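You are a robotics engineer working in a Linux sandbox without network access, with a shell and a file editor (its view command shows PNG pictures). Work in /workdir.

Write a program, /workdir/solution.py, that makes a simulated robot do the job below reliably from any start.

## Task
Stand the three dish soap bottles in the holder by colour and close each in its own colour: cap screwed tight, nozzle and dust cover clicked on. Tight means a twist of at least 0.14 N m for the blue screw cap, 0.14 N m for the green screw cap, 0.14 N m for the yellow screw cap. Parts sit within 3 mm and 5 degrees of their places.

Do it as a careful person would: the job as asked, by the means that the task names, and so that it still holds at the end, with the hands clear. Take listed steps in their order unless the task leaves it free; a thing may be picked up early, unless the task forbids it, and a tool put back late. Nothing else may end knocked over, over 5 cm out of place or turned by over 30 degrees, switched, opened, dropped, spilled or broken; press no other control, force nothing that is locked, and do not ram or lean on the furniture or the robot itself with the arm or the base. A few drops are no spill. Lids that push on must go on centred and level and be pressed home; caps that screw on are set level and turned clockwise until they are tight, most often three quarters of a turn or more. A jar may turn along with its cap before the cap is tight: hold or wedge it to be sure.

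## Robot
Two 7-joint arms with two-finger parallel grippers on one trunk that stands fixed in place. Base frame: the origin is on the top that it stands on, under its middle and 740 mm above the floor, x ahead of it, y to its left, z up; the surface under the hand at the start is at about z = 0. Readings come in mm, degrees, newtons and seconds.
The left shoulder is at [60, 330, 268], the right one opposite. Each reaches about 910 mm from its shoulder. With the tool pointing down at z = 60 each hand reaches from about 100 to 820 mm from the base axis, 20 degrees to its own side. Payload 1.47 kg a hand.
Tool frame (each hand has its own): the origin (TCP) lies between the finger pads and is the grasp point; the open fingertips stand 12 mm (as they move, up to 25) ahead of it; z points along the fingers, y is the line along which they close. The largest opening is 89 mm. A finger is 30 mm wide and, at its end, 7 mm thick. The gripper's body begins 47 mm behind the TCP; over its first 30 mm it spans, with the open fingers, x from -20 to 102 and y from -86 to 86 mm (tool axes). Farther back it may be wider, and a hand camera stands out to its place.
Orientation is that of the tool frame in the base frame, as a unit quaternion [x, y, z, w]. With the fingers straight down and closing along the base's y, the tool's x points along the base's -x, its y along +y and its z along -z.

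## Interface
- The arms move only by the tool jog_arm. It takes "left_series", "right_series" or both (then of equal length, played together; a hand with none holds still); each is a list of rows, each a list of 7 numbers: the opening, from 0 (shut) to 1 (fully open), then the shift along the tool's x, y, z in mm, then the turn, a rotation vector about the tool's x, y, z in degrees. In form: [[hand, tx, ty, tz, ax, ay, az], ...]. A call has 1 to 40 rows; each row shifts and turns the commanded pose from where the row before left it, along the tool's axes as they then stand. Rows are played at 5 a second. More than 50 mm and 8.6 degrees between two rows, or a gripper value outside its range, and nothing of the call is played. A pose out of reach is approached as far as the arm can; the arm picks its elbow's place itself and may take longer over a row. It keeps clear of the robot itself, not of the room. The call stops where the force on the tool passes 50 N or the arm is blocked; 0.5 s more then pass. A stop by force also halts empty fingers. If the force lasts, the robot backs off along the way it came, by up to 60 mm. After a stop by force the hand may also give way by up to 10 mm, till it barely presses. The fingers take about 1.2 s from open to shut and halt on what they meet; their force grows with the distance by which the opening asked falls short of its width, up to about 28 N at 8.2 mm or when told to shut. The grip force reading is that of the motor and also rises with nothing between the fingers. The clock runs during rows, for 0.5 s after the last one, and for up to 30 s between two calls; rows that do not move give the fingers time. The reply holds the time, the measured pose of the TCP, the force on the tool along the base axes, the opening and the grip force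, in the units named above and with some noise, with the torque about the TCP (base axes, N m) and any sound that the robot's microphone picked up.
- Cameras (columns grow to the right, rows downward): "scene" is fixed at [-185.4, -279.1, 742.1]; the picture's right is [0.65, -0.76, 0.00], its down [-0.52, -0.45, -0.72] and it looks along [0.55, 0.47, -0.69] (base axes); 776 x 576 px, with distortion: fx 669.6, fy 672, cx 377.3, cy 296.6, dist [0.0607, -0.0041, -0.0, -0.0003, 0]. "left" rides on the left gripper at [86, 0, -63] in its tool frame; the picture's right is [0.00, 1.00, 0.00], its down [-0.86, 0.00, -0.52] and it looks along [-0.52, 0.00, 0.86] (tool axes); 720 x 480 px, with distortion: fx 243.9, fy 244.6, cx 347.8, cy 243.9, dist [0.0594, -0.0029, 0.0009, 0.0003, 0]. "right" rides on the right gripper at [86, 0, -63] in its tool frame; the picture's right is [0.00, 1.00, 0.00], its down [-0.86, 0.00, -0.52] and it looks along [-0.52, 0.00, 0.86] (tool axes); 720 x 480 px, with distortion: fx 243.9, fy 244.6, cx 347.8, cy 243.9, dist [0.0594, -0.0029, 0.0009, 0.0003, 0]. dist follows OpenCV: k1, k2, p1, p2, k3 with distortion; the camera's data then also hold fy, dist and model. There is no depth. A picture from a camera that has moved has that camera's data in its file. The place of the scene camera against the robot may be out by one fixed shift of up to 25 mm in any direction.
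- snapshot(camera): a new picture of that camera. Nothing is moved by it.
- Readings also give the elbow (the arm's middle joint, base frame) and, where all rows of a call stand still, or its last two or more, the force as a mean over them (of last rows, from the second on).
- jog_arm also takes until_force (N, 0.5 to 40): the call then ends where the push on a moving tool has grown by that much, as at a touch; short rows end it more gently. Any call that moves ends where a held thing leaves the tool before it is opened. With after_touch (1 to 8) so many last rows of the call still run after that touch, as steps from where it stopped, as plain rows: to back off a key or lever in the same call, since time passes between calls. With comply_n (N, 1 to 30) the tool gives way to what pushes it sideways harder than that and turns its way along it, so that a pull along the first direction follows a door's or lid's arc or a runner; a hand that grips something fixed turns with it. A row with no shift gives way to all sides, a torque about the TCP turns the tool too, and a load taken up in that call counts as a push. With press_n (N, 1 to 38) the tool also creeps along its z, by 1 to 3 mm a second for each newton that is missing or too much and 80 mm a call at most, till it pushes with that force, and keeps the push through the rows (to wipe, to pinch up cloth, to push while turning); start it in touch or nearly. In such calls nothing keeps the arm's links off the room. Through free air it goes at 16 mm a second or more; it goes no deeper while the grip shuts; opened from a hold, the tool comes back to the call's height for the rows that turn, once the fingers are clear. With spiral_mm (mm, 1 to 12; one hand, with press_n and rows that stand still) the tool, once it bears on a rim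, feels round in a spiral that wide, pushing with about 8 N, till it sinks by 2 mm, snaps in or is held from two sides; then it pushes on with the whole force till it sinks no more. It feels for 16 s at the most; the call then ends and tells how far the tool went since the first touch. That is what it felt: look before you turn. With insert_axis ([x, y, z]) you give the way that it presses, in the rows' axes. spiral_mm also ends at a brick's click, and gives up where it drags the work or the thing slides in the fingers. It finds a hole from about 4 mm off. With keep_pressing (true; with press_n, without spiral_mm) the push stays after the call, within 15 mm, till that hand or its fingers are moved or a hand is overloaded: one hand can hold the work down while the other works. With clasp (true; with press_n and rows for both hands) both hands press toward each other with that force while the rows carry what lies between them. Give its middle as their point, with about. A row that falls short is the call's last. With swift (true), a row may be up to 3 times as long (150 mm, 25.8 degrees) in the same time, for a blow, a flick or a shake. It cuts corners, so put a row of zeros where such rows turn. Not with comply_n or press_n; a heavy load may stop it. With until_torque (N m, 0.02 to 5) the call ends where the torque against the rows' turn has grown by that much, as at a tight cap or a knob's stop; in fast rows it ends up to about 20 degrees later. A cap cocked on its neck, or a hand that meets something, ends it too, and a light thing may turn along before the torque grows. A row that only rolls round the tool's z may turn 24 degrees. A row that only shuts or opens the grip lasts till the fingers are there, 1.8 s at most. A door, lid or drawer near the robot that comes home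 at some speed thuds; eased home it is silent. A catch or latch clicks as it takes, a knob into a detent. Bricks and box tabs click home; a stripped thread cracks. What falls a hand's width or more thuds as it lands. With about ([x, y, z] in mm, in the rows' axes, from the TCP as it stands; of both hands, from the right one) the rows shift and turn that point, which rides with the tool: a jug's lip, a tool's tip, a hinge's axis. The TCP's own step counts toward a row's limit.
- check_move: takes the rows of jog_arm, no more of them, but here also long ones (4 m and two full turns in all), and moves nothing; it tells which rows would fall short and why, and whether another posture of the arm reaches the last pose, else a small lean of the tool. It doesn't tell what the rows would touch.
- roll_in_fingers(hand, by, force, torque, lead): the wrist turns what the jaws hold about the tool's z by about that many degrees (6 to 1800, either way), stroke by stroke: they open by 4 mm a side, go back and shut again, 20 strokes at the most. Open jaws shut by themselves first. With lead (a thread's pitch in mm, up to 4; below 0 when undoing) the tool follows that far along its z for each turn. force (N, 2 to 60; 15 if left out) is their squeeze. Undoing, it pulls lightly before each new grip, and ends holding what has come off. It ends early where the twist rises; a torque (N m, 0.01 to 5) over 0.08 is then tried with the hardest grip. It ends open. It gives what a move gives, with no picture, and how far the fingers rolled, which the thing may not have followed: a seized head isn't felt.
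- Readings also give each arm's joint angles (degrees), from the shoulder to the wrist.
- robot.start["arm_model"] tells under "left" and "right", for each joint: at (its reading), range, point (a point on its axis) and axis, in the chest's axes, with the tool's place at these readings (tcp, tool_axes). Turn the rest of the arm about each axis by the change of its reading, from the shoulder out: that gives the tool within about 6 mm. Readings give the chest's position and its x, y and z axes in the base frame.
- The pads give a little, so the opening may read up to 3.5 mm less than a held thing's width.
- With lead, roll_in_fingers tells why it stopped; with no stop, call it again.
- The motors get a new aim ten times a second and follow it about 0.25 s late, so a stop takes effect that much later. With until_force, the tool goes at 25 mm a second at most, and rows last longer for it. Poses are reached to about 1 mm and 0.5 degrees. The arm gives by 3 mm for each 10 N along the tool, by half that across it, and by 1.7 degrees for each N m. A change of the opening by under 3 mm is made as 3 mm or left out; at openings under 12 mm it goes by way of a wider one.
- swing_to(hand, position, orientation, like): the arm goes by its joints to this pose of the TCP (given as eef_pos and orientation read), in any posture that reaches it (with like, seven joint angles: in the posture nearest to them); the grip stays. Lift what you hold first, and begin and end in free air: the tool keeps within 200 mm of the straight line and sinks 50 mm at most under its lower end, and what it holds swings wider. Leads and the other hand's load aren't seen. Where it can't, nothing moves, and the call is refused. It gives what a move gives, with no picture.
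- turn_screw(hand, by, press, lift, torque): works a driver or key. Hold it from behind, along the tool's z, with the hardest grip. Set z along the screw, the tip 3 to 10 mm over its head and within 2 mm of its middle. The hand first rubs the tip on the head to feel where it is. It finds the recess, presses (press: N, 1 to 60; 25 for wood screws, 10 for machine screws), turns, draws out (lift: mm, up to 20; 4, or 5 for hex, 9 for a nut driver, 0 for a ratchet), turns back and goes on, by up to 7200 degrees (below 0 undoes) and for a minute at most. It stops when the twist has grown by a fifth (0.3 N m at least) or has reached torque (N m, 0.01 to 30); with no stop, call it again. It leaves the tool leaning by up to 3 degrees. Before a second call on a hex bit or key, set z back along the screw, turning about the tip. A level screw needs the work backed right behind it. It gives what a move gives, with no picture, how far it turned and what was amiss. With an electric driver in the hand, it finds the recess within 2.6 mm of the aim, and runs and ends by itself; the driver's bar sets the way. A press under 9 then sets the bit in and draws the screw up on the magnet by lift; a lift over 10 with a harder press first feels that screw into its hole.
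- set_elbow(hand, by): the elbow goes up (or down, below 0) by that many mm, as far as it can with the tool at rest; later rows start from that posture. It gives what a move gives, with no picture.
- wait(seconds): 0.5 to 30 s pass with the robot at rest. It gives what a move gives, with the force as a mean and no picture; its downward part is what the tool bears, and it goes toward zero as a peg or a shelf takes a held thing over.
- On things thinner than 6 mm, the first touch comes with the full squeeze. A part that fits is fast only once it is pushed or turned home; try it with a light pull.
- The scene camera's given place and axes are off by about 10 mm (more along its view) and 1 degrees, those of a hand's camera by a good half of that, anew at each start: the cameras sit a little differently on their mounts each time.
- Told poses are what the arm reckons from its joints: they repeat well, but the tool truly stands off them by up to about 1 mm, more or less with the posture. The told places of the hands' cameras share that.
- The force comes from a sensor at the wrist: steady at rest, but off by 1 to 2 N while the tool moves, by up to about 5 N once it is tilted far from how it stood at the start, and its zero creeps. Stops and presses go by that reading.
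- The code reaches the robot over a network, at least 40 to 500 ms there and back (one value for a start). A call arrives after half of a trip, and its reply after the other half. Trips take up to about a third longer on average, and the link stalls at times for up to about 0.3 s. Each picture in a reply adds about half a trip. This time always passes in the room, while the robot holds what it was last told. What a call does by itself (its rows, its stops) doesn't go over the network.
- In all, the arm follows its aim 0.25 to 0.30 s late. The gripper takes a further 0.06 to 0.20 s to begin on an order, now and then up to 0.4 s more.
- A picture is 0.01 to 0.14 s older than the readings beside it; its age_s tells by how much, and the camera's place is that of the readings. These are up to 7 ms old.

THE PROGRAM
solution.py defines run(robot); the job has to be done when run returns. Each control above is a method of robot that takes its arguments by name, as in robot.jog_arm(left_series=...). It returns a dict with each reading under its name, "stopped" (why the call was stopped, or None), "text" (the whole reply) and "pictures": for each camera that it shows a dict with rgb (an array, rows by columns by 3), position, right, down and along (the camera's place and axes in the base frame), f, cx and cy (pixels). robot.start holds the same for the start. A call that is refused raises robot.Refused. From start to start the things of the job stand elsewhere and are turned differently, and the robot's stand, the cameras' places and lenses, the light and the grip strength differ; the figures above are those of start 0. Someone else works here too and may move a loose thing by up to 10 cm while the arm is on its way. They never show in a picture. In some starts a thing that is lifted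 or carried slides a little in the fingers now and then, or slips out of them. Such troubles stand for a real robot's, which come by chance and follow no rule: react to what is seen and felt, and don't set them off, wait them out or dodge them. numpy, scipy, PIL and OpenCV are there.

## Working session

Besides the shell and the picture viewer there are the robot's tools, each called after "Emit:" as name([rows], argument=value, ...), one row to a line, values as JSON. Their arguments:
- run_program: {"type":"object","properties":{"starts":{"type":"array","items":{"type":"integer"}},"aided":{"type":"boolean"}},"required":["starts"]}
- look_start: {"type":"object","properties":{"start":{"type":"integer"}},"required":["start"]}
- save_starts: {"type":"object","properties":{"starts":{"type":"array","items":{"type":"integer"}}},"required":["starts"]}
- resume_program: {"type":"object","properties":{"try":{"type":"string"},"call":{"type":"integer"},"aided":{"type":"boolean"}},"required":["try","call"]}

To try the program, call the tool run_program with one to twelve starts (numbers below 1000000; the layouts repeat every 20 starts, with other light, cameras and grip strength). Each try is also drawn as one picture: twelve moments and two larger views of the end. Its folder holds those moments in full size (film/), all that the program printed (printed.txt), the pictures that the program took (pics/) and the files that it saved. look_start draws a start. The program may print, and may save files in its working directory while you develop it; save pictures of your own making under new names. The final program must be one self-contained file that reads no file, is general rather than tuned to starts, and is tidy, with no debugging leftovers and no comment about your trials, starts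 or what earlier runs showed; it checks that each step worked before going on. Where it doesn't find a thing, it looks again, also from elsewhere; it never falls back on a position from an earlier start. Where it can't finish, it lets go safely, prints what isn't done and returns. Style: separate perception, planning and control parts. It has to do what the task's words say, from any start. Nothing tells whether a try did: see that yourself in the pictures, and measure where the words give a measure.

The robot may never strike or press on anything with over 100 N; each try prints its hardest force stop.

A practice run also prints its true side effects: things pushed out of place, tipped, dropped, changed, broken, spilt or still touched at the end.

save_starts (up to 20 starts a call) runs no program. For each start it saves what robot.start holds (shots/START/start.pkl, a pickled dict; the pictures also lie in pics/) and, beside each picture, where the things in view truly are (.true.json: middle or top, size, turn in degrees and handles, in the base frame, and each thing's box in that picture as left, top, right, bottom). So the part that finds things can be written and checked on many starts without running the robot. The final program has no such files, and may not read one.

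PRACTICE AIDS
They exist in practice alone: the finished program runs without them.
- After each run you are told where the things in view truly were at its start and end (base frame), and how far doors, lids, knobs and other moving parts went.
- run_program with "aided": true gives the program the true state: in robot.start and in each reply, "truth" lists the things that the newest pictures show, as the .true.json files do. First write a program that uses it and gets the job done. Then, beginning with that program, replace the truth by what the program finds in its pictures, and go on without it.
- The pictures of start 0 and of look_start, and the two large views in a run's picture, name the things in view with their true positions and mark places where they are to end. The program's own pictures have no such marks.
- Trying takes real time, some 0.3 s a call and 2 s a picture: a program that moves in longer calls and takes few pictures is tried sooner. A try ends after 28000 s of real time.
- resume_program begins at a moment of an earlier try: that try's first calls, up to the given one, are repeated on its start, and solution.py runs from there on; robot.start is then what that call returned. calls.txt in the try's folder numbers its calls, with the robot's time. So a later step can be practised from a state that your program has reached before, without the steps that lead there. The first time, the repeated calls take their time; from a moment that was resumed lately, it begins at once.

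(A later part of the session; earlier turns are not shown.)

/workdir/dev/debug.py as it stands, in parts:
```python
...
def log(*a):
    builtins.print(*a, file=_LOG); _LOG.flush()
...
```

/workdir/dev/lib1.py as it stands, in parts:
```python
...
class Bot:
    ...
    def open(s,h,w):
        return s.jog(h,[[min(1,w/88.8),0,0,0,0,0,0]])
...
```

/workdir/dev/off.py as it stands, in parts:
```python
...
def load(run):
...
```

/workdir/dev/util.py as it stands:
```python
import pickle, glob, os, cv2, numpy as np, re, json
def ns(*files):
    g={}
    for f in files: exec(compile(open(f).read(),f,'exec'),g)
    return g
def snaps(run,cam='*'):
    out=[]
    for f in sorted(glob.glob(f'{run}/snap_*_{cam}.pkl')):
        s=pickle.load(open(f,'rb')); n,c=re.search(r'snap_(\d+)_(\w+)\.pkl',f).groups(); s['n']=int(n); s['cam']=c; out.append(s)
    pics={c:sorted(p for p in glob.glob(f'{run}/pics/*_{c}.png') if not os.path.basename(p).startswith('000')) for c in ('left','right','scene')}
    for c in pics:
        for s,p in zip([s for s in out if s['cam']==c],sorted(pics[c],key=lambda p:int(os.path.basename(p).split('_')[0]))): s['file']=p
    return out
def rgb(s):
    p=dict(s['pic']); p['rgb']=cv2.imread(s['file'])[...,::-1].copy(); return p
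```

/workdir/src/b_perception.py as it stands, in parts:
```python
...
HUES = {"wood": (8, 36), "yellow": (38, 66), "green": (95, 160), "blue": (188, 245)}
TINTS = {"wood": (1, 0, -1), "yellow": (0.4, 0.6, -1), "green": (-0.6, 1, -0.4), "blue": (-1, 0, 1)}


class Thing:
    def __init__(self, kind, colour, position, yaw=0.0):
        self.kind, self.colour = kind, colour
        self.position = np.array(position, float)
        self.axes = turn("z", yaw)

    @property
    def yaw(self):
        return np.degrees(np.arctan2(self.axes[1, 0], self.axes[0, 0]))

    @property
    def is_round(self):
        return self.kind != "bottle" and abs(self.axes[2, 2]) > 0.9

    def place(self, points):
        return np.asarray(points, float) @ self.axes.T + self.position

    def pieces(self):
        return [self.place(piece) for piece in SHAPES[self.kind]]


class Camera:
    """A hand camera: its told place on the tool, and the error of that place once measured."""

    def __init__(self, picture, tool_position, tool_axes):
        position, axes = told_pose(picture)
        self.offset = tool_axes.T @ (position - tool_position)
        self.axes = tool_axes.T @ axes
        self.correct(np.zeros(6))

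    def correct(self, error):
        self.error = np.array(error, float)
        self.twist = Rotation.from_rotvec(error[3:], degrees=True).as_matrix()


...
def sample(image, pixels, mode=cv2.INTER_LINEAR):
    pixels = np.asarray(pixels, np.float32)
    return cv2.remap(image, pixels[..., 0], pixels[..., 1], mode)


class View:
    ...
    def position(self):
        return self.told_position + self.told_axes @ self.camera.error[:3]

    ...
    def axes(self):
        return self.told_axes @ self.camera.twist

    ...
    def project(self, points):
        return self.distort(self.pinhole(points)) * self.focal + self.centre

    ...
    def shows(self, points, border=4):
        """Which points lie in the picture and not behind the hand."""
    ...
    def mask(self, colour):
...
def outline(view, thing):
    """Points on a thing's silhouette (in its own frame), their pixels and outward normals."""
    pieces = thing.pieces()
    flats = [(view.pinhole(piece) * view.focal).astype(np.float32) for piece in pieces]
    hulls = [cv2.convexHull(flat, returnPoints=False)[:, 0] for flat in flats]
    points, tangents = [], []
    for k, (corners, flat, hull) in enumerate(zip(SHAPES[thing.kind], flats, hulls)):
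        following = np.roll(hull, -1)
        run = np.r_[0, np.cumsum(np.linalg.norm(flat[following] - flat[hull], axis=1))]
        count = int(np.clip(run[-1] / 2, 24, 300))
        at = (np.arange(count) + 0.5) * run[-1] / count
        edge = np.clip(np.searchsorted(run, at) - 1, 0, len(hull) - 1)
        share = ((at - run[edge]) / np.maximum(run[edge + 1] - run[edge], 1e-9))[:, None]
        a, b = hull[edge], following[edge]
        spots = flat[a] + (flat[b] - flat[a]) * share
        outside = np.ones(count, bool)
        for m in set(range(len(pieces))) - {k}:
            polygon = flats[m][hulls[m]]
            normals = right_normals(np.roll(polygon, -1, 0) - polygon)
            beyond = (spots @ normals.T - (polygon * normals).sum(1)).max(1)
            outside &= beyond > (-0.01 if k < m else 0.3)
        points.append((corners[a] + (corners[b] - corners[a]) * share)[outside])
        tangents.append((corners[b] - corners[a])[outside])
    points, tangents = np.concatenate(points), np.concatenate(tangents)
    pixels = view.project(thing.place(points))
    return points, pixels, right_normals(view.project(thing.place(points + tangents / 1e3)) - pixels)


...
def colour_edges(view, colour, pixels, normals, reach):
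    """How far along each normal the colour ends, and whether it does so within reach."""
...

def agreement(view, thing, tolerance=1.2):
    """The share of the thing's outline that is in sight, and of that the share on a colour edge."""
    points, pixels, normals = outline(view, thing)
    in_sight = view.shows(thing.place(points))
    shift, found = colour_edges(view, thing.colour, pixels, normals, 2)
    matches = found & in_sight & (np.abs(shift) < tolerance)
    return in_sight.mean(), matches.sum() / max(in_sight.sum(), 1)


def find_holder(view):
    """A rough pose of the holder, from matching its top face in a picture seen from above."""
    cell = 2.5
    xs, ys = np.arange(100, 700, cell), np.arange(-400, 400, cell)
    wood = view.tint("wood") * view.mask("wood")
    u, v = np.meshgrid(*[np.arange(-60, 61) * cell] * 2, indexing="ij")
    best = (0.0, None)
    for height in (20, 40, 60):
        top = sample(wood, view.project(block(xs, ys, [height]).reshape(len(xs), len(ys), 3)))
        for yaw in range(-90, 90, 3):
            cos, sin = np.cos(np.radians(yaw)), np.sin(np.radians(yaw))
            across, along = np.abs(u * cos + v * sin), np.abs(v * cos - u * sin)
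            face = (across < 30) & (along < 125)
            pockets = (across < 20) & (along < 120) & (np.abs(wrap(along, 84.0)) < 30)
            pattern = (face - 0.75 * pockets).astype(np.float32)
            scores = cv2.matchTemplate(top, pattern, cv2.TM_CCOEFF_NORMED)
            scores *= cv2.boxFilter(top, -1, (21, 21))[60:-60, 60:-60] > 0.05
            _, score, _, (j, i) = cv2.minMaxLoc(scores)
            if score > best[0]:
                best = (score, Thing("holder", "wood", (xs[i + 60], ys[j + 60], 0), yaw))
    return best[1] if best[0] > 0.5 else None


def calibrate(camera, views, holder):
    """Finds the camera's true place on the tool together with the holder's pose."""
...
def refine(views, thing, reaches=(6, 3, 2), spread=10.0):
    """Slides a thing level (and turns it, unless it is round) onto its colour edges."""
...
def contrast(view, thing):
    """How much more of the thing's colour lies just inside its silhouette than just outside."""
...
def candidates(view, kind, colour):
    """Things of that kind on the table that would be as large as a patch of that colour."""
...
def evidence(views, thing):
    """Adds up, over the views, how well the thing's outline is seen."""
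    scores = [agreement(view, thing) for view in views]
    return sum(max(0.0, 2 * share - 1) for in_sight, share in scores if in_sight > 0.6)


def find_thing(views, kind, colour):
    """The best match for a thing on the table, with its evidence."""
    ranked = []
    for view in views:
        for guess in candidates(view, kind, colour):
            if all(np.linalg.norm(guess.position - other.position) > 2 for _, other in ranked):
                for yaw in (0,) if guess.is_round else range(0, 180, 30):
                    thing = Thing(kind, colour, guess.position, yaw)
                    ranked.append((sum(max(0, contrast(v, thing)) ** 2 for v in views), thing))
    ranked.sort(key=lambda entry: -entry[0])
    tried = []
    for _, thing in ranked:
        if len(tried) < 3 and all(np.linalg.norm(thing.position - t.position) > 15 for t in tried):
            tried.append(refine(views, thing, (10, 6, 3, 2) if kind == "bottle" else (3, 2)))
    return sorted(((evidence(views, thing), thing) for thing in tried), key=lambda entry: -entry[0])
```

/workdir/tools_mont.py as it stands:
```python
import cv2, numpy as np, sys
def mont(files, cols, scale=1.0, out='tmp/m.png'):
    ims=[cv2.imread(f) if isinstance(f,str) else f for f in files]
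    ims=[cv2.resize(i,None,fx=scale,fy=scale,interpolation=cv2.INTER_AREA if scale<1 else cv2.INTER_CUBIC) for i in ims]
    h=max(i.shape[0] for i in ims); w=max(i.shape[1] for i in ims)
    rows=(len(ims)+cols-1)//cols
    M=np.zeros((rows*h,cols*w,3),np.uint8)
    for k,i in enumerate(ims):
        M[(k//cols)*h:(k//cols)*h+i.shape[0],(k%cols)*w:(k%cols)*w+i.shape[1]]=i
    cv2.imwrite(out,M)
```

View /workdir/tmp/m.png

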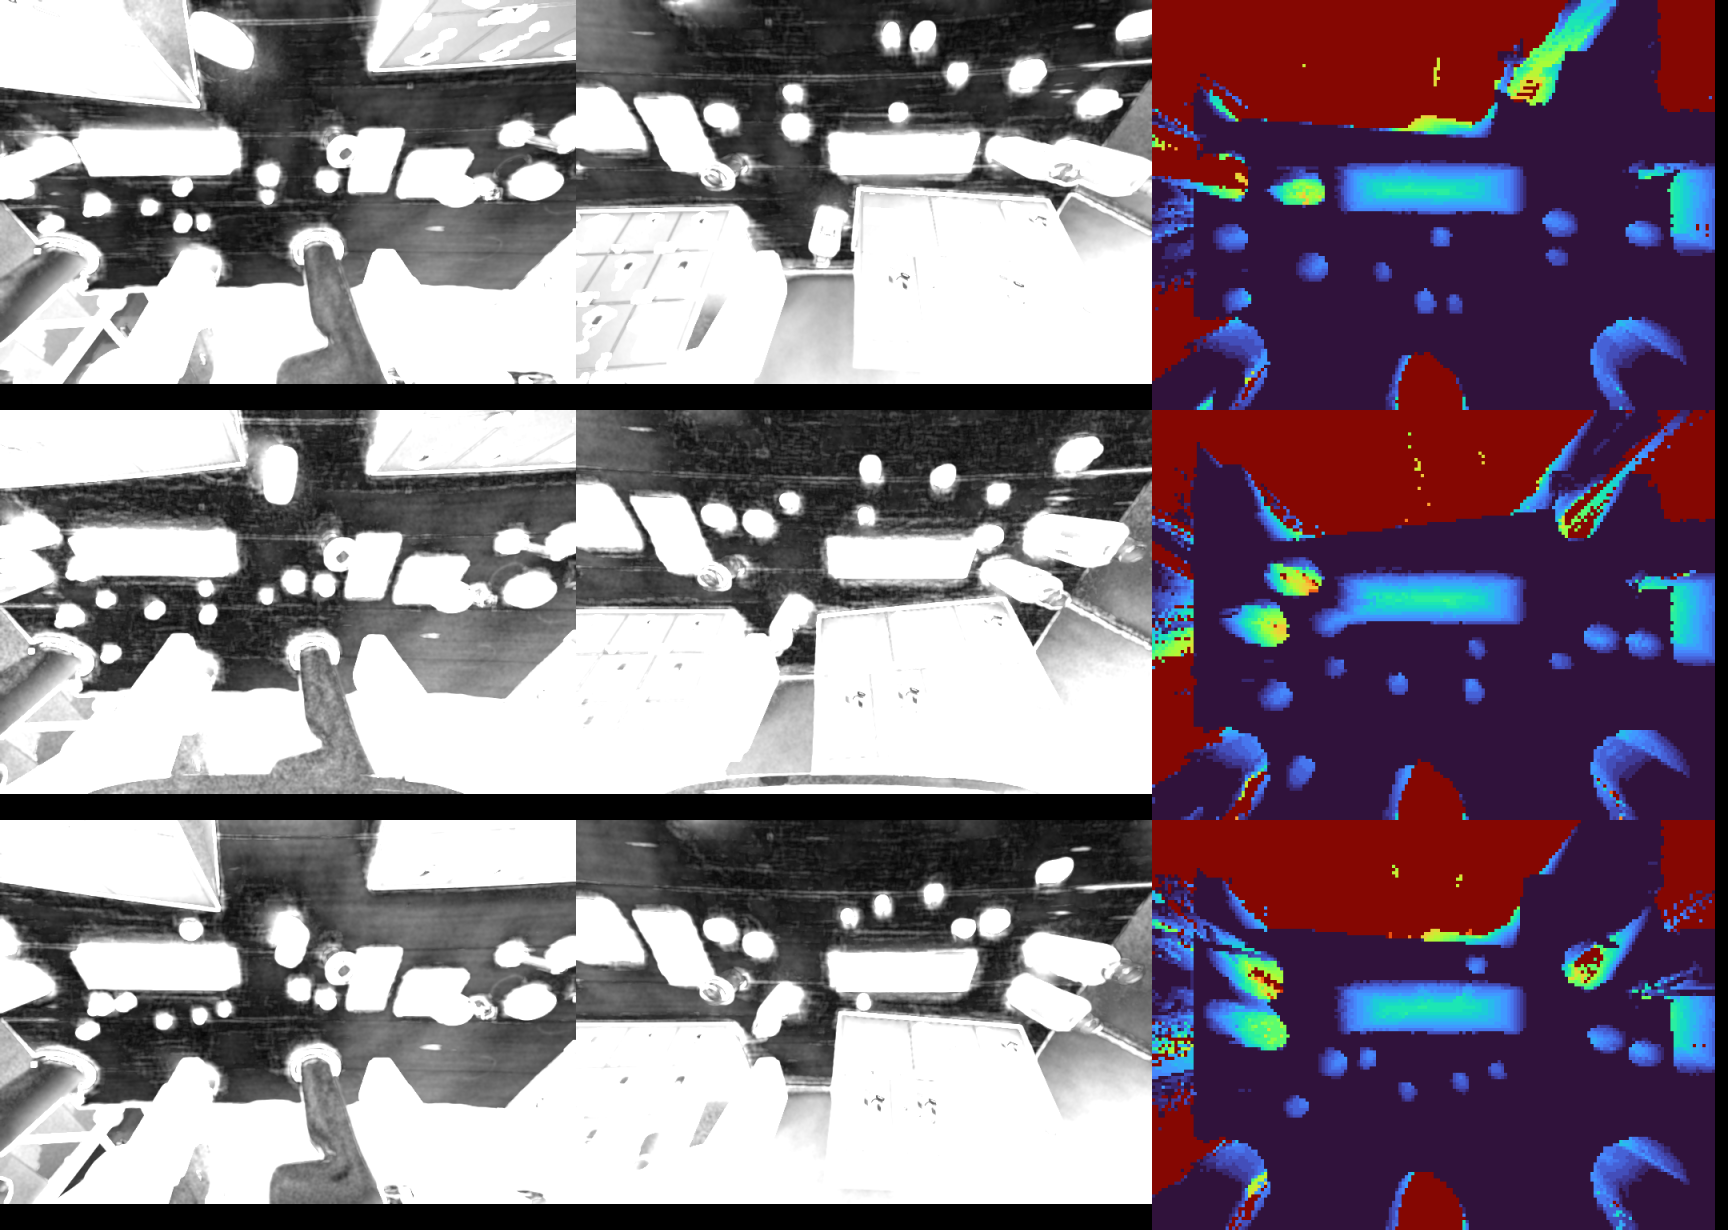

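```bash
cd /workdir && cat > src/a_head.py <<'EOF'
"""Stand three dish soap bottles in their holder and close each with cap, nozzle and dust cover.

Lengths are in mm, angles in degrees, forces in N, and places in the robot's base frame.
"""
from collections import namedtuple
from functools import cached_property
from itertools import permutations, product

import cv2
import numpy as np
from scipy.optimize import least_squares
from scipy.spatial import cKDTree
from scipy.spatial.transform import Rotation


# ---------------------------------------------------------------------------------------------
# Shapes of the things and of the hand
# ---------------------------------------------------------------------------------------------

def turn(axis, degrees):
    return Rotation.from_euler(axis, degrees, degrees=True).as_matrix()


def wrap(degrees, period=360.0):
    return (degrees + period / 2) % period - period / 2


def block(xs, ys, zs):
    return np.stack(np.meshgrid(xs, ys, zs, indexing="ij"), -1).reshape(-1, 3).astype(float)


def rings(*profile, stretch=1.0, squareness=2.0):
    """Points of a body made of level rings, each given as (radius, height)."""
    angles = np.linspace(0, 2 * np.pi, 32, endpoint=False)
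    unit = np.stack([np.cos(angles), np.sin(angles)], 1)
    unit = np.sign(unit) * np.abs(unit) ** (2 / squareness) * [stretch, 1]
    return np.concatenate([np.c_[r * unit, np.full(len(unit), z)] for r, z in profile])


def column(radius, low, high, **form):
    return rings(*[(radius, z) for z in np.linspace(low, high, int((high - low) / 10) + 2)], **form)


COLOURS = ("blue", "green", "yellow")
SIDES = {"left": 1, "right": -1}

# The parts in the order of assembly. "grip" is the TCP's height over the part's foot when it is
# held, and "seat" is the height of its foot in the finished assembly.
Part = namedtuple("Part", "name width height grip seat")
PARTS = {
    "bottle": Part("bottle", 36, 138, 108, 8),
    "cap": Part("screw cap", 31, 36, 29.5, 130),
    "nozzle": Part("nozzle", 17, 17, 28.5, 152),
    "cover": Part("dust cover", 26, 25, 32, 149),
}
BOTTLE_LENGTH = 56
POCKET_PITCH = 84.5

# The coloured part of each thing as convex pieces, with the origin under its middle.
SHAPES = {
    "holder": [block((-30, 30), (-125, 125), (1.3, 40)), block((-30, 30), (-140, 140), (1.3, 8))],
    "bottle": [rings((16.3, 3), (17.0, 6), (17.0, 100), stretch=1.59, squareness=4.5)],
    "cap": [rings((15.2, 0.6), (15.2, 18)), rings((11, 10), (11, 21.5)),
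            rings((5.1, 10), (5.1, 35.5))],
    "nozzle": [rings((8.3, 0.6), (8.3, 17))],
    "cover": [rings((12.2, 0.2), (12.2, 24.4))],
}

# Points all over each thing, which the hand has to keep clear of.
BODIES = {
    "holder": np.r_[block(np.linspace(-30, 30, 11), np.linspace(-125, 125, 41), (0, 13, 27, 40)),
                    block(np.linspace(-30, 30, 11), (-140, -132, 132, 140), (0, 10))],
    "bottle": np.r_[column(18, 0, 112, stretch=1.56, squareness=4.5), column(14, 120, 138)],
    "cap": np.r_[column(15.5, 0, 18), column(11, 21, 22), column(5, 28, 36)],
    "nozzle": column(8.5, 0, 17),
    "cover": column(13, 0, 25),
}

FULL_OPENING = 88.8
WRIST_BLOCKS = [((-38, 38), (-52, 52), (-150, -77)), ((-46, 46), (-46, 46), (-330, -150)),
                ((20, 108), (-25, 25), (-150, -47))]


def tip_reach(opening):
    """How far the fingertips stand ahead of the TCP; the fingers swing on 55 mm links."""
    return np.sqrt(55.0 ** 2 - (opening / 2 - 9.0) ** 2) - 30.3


def hand_blocks(opening):
    """The gripper's front and its fingers as boxes (x, y and z ranges) in the tool frame."""
    tip, half = tip_reach(opening), opening / 2
    blocks = [((-22, 22), (-50, 50), (-150, -47))]
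    for s in (-1, 1):
        blocks += [((-15, 15), (s * half, s * (half + 8)), (tip - 62, tip)),
                   ((-15, 15), (s * half, s * (half + 14)), (tip - 62, tip - 20)),
                   ((-18, 18), (s * half, s * (half + 26)), (-80, tip - 45)),
                   ((-18, 18), (s * half, s * (half + 42)), (-110, -47))]
    return blocks


def tool_axes(yaw, lean=0.0):
    """Fingers down; at yaw 0 the camera is on the robot's side, and a lean over 0 raises it."""
    return turn("z", yaw) @ np.diag([-1.0, 1.0, -1.0]) @ turn("y", lean)


class Thing:
    def __init__(self, kind, colour, position, axes=np.eye(3)):
        self.kind, self.colour = kind, colour
        self.position, self.axes = np.array(position, float), axes

    @property
    def yaw(self):
        return np.degrees(np.arctan2(-self.axes[0, 1], self.axes[1, 1]))

    @property
    def is_round(self):
        return self.kind != "bottle" and abs(self.axes[2, 2]) > 0.9

    def place(self, points):
        return np.asarray(points, float) @ self.axes.T + self.position

    def pieces(self):
        return [self.place(piece) for piece in SHAPES[self.kind]]

    def body(self):
        return self.place(BODIES[self.kind])

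    def carried(self, position=np.zeros(3), axes=np.eye(3)):
        """This thing, given in a frame with that pose, in the outer frame."""
        return Thing(self.kind, self.colour, position + axes @ self.position, axes @ self.axes)

    def relative_to(self, position, axes):
        return self.carried(-axes.T @ position, axes.T)
EOF
python3 - <<'EOF'
import re
s=open('/workdir/src/b_perception.py').read()
a=s.index('class Thing:'); b=s.index('class Camera:')
s=s[:a]+s[b:]
s=s.replace('(xs[i + 60], ys[j + 60], 0), yaw))','(xs[i + 60], ys[j + 60], 0),\n                                     turn("z", yaw)))')
s=s.replace('def __init__(self, picture, tool_position, tool_axes):','def __init__(self, picture, hand_position, hand_axes):').replace('self.offset = tool_axes.T @ (position - tool_position)','self.offset = hand_axes.T @ (position - hand_position)').replace('self.axes = tool_axes.T @ axes','self.axes = hand_axes.T @ axes')
s=s.replace('''    points, tangents = np.concatenate(points), np.concatenate(tangents)
''','''    points, tangents = np.concatenate(points), np.concatenate(tangents)
    vivid = points[:, 2] < BOTTLE_SHOULDER
    points, tangents = points[vivid], tangents[vivid]
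''')
s=s.replace('''"blue": (-1, 0, 1)}
''','''"blue": (-1, 0, 1)}
BOTTLE_SHOULDER = 92
''')
s=s.replace('''def agreement(view, thing, tolerance=1.2):''','''def agreement(view, thing):''').replace('''    shift, found = colour_edges(view, thing.colour, pixels, normals, 2)
    matches = found & in_sight & (np.abs(shift) < tolerance)''','''    shift, found = colour_edges(view, thing.colour, pixels, normals, 3)
    matches = found & in_sight & (np.abs(shift) < (2.5 if thing.kind == "bottle" else 1.3))''')
a=s.index('def find_thing')
s=s[:a]+'''def find_thing(views, kind, colour):
    """The best match for a thing on the table, as (evidence, thing)."""
    ranked = []
    for view in views:
        for guess in candidates(view, kind, colour):
            if all(np.linalg.norm(guess.position - other.position) > 2 for _, other in ranked):
                for yaw in (0,) if guess.is_round else range(0, 180, 30):
                    thing = Thing(kind, colour, guess.position, turn("z", yaw))
                    ranked.append((sum(max(0, contrast(v, thing)) ** 2 for v in views), thing))
    ranked.sort(key=lambda entry: -entry[0])
    tried = []
    for _, thing in ranked:
        if len(tried) < 3 and all(np.linalg.norm(thing.position - t.position) > 15 for t in tried):
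            tried.append(refine(views, thing, (10, 6, 3, 2) if kind == "bottle" else (3, 2)))
    return max(((evidence(views, thing), thing) for thing in tried), key=lambda entry: entry[0],
               default=(0.0, None))


def read_labels(views, holder):
    """The place of each colour's pocket along the holder, from the labels on its sides."""
    places = POCKET_PITCH * np.array([-1, 0, 1])
    amounts = {}
    for colour, place in product(COLOURS, places):
        amounts[colour, place] = 0.0
        for view, side in product(views, (-30, 30)):
            label = holder.place(block([side], place + np.arange(-24, 25, 2), np.arange(10, 36, 2)))
            if side * (view.position - label[0]) @ holder.axes[:, 0] > 0:
                amounts[colour, place] += sample(view.mask(colour), view.project(label[None])).mean()
    return dict(max((list(zip(COLOURS, order)) for order in permutations(places)),
                    key=lambda pairs: sum(np.sqrt(amounts[pair]) for pair in pairs)))


def not_table(view):
    """Which pixels differ from the bare table, in tone or by an edge."""
    red, green, blue = cv2.split(cv2.GaussianBlur(np.log(view.balanced + 0.02), (0, 0), 1.0))
    tone = np.dstack([(red + green + blue) / 0.8, (red - blue) / 0.06,
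                      (green - (red + blue) / 2) / 0.06])
    u, v = np.meshgrid(np.linspace(-1, 1, view.size[0]), np.linspace(-1, 1, view.size[1]))
    terms = np.dstack([np.ones_like(u), u, v, u * u, u * v, v * v])
    spots = block(np.arange(100, 450, 5), np.arange(-350, 350, 5), [0])
    columns, rows = view.project(spots[view.shows(spots)]).astype(int).T
    known, tones = terms[rows, columns], tone[rows, columns]
    smooth = np.r_[[np.median(tones, 0)], np.zeros((5, 3))]
    for _ in range(4):
        near = np.abs(tones - known @ smooth).max(1) < 1
        smooth = np.linalg.solve(known[near].T @ known[near] + np.diag([1.0] + [20] * 5),
                                 known[near].T @ tones[near])
    edges = cv2.morphologyEx(tone[..., 0], cv2.MORPH_GRADIENT, np.ones((5, 5))) > 0.33
    differs = (edges | (np.abs(tone - terms @ smooth).max(2) > 1)).astype(np.uint8)
    return cv2.morphologyEx(differs, cv2.MORPH_CLOSE, np.ones((9, 9)))


def find_clutter(views, things):
    """Spots of the table that are covered by something other than the given things."""
    spots = block(np.arange(-60, 700, 8), np.arange(-520, 520, 8), [12])
    covered, seen = np.zeros((2, len(spots)))
    for view in views:
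        hidden = np.zeros(view.size[::-1], np.uint8)
        for thing in things:
            hull = cv2.convexHull(view.project(thing.body()).astype(np.int32))
            cv2.fillConvexPoly(hidden, hull, 1)
        pixels = view.project(spots[None])
        hidden = sample(cv2.dilate(hidden, np.ones((13, 13))), pixels, cv2.INTER_NEAREST)[0]
        in_sight = view.shows(spots) & (hidden == 0)
        seen += in_sight
        covered += in_sight & (sample(not_table(view), pixels, cv2.INTER_NEAREST)[0] > 0)
    apart = cKDTree(np.concatenate([thing.body()[:, :2] for thing in things])).query(spots[:, :2])[0]
    return spots[(covered > 0.75 * seen) & (apart > 14), :2]
'''
open('/workdir/src/b_perception.py','w').write(s)
EOF
cat > tmp/t.py <<'EOF'
exec(open('dev/off.py').read())
ims=[]
for run in sorted(glob.glob('runs/01[23]_start*'))[int(sys.argv[1])::2]:
    st,cams,V,T=load(run); o=[]
    for s in V:
        h=find_holder(V[s][2]); calibrate(cams[s],V[s],h)
    A=V['left']+V['right']; t0=time.time(); line=[]; TH=[h]
    for k in PARTS:
        for c in COLOURS:
            e,th=find_thing(A,k,c); t=T[k,c]; TH.append(th)
            d=th.position[:2]-t['centre'][:2]
            if k=='bottle' or e<3: line.append('%s%s %.1f d%.1f'%(k[:2],c[0],e,np.linalg.norm(d))+(' y%.0f'%wrap(th.yaw-t['yaw'],180) if k=='bottle' else ''))
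    C=find_clutter(A,TH)
    print(run[9:],'%.0fs'%(time.time()-t0),' | '.join(line),read_labels(V['right'][2:4],h),flush=True)
    im=np.zeros((380,520,3),np.uint8)
    for x,y in C: cv2.circle(im,(int(260-y/2),int(350-x/2)),2,(255,255,255),-1)
    for th in TH:
        for x,y,_ in th.body(): cv2.circle(im,(int(260-y/2),int(350-x/2)),0,(0,255,0),-1)
    cv2.circle(im,(int(260-(h.position[1]-335)/2),int(350-(h.position[0]+20)/2)),10,(0,0,255),1)
    cv2.putText(im,run[9:],(200,370),0,0.6,(0,255,255),1)
    cv2.imwrite('tmp/c_%s.png'%run[9:],im)
EOF
python3 tmp/t.py 0 > tmp/o0 & python3 tmp/t.py 1 > tmp/o1; wait; cat tmp/o0 tmp/o1 | sed 's/np.float64//g'; python3 -c "
from tools_mont import *
import glob
mont(sorted(glob.glob('tmp/c_start*.png')),4,0.8,'tmp/m.png')"
```

```text
start0 4s bob 5.5 d0.8 y-1 | bog 3.6 d1.3 y1 | boy 4.4 d1.3 y-1 {'blue': (84.5), 'green': (0.0), 'yellow': (-84.5)}
start12 4s bob 6.0 d1.3 y1 | bog 4.4 d0.9 y-1 | boy 3.6 d1.6 y-1 {'blue': (84.5), 'green': (0.0), 'yellow': (-84.5)}
start17 4s bob 4.6 d0.0 y1 | bog 5.2 d0.2 y2 | boy 6.8 d1.0 y-1 | cab 0.3 d1.8 {'blue': (84.5), 'green': (0.0), 'yellow': (-84.5)}
start2 4s bob 5.5 d0.9 y-2 | bog 5.0 d1.8 y-2 | boy 4.0 d1.3 y-0 | nob 2.9 d1.6 {'blue': (84.5), 'green': (0.0), 'yellow': (-84.5)}
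start1 6s bob 6.1 d2.1 y0 | bog 3.2 d1.5 y1 | boy 0.7 d4.9 y4 {'blue': (84.5), 'green': (0.0), 'yellow': (-84.5)}Traceback (most recent call last):
  File "/workdir/tmp/t.py", line 10, in <module>
    e,th=find_thing(A,k,c); t=T[k,c]; TH.append(th)
         ~~~~~~~~~~^^^^^^^
  File "/workdir/src/b_perception.py", line 301, in find_thing
    tried.append(refine(views, thing, (10, 6, 3, 2) if kind == "bottle" else (3, 2)))
                 ~~~~~~^^^^^^^^^^^^^^^^^^^^^^^^^^^^^^^^^^^^^^^^^^^^^^^^^^^^^^^^^^^^^
  File "/workdir/src/b_perception.py", line 248, in refine
    fit_outline(views, thing, np.zeros(3), [spread, spread, 30], apply, reaches)
    ~~~~~~~~~~~^^^^^^^^^^^^^^^^^^^^^^^^^^^^^^^^^^^^^^^^^^^^^^^^^^^^^^^^^^^^^^^^^
  File "/workdir/src/b_perception.py", line 180, in fit_outline
    shift, found = colour_edges(view, thing.colour, pixels, normals, reach)
                   ~~~~~~~~~~~~^^^^^^^^^^^^^^^^^^^^^^^^^^^^^^^^^^^^^^^^^^^^
  File "/workdir/src/b_perception.py", line 160, in colour_edges
    tint = sample(view.tint(colour), lines)
  File "/workdir/src/b_perception.py", line 33, in sample
    return cv2.remap(image, pixels[..., 0], pixels[..., 1], mode)
           ~~~~~~~~~^^^^^^^^^^^^^^^^^^^^^^^^^^^^^^^^^^^^^^^^^^^^^
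cv2.error: OpenCV(4.12.0) /io/opencv/modules/imgproc/src/imgwarp.cpp:1703: error: (-215:Assertion failed) !_map1.empty() in function 'remap'

Traceback (most recent call last):
  File "/workdir/tmp/t.py", line 10, in <module>
    e,th=find_thing(A,k,c); t=T[k,c]; TH.append(th)
         ~~~~~~~~~~^^^^^^^
  File "/workdir/src/b_perception.py", line 301, in find_thing
    tried.append(refine(views, thing, (10, 6, 3, 2) if kind == "bottle" else (3, 2)))
                 ~~~~~~^^^^^^^^^^^^^^^^^^^^^^^^^^^^^^^^^^^^^^^^^^^^^^^^^^^^^^^^^^^^^
  File "/workdir/src/b_perception.py", line 248, in refine
    fit_outline(views, thing, np.zeros(3), [spread, spread, 30], apply, reaches)
    ~~~~~~~~~~~^^^^^^^^^^^^^^^^^^^^^^^^^^^^^^^^^^^^^^^^^^^^^^^^^^^^^^^^^^^^^^^^^
  File "/workdir/src/b_perception.py", line 180, in fit_outline
    shift, found = colour_edges(view, thing.colour, pixels, normals, reach)
                   ~~~~~~~~~~~~^^^^^^^^^^^^^^^^^^^^^^^^^^^^^^^^^^^^^^^^^^^^
  File "/workdir/src/b_perception.py", line 160, in colour_edges
    tint = sample(view.tint(colour), lines)
  File "/workdir/src/b_perception.py", line 33, in sample
    return cv2.remap(image, pixels[..., 0], pixels[..., 1], mode)
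           ~~~~~~~~~^^^^^^^^^^^^^^^^^^^^^^^^^^^^^^^^^^^^^^^^^^^^^
cv2.error: OpenCV(4.12.0) /io/opencv/modules/imgproc/src/imgwarp.cpp:1703: error: (-215:Assertion failed) !_map1.empty() in function 'remap'
```

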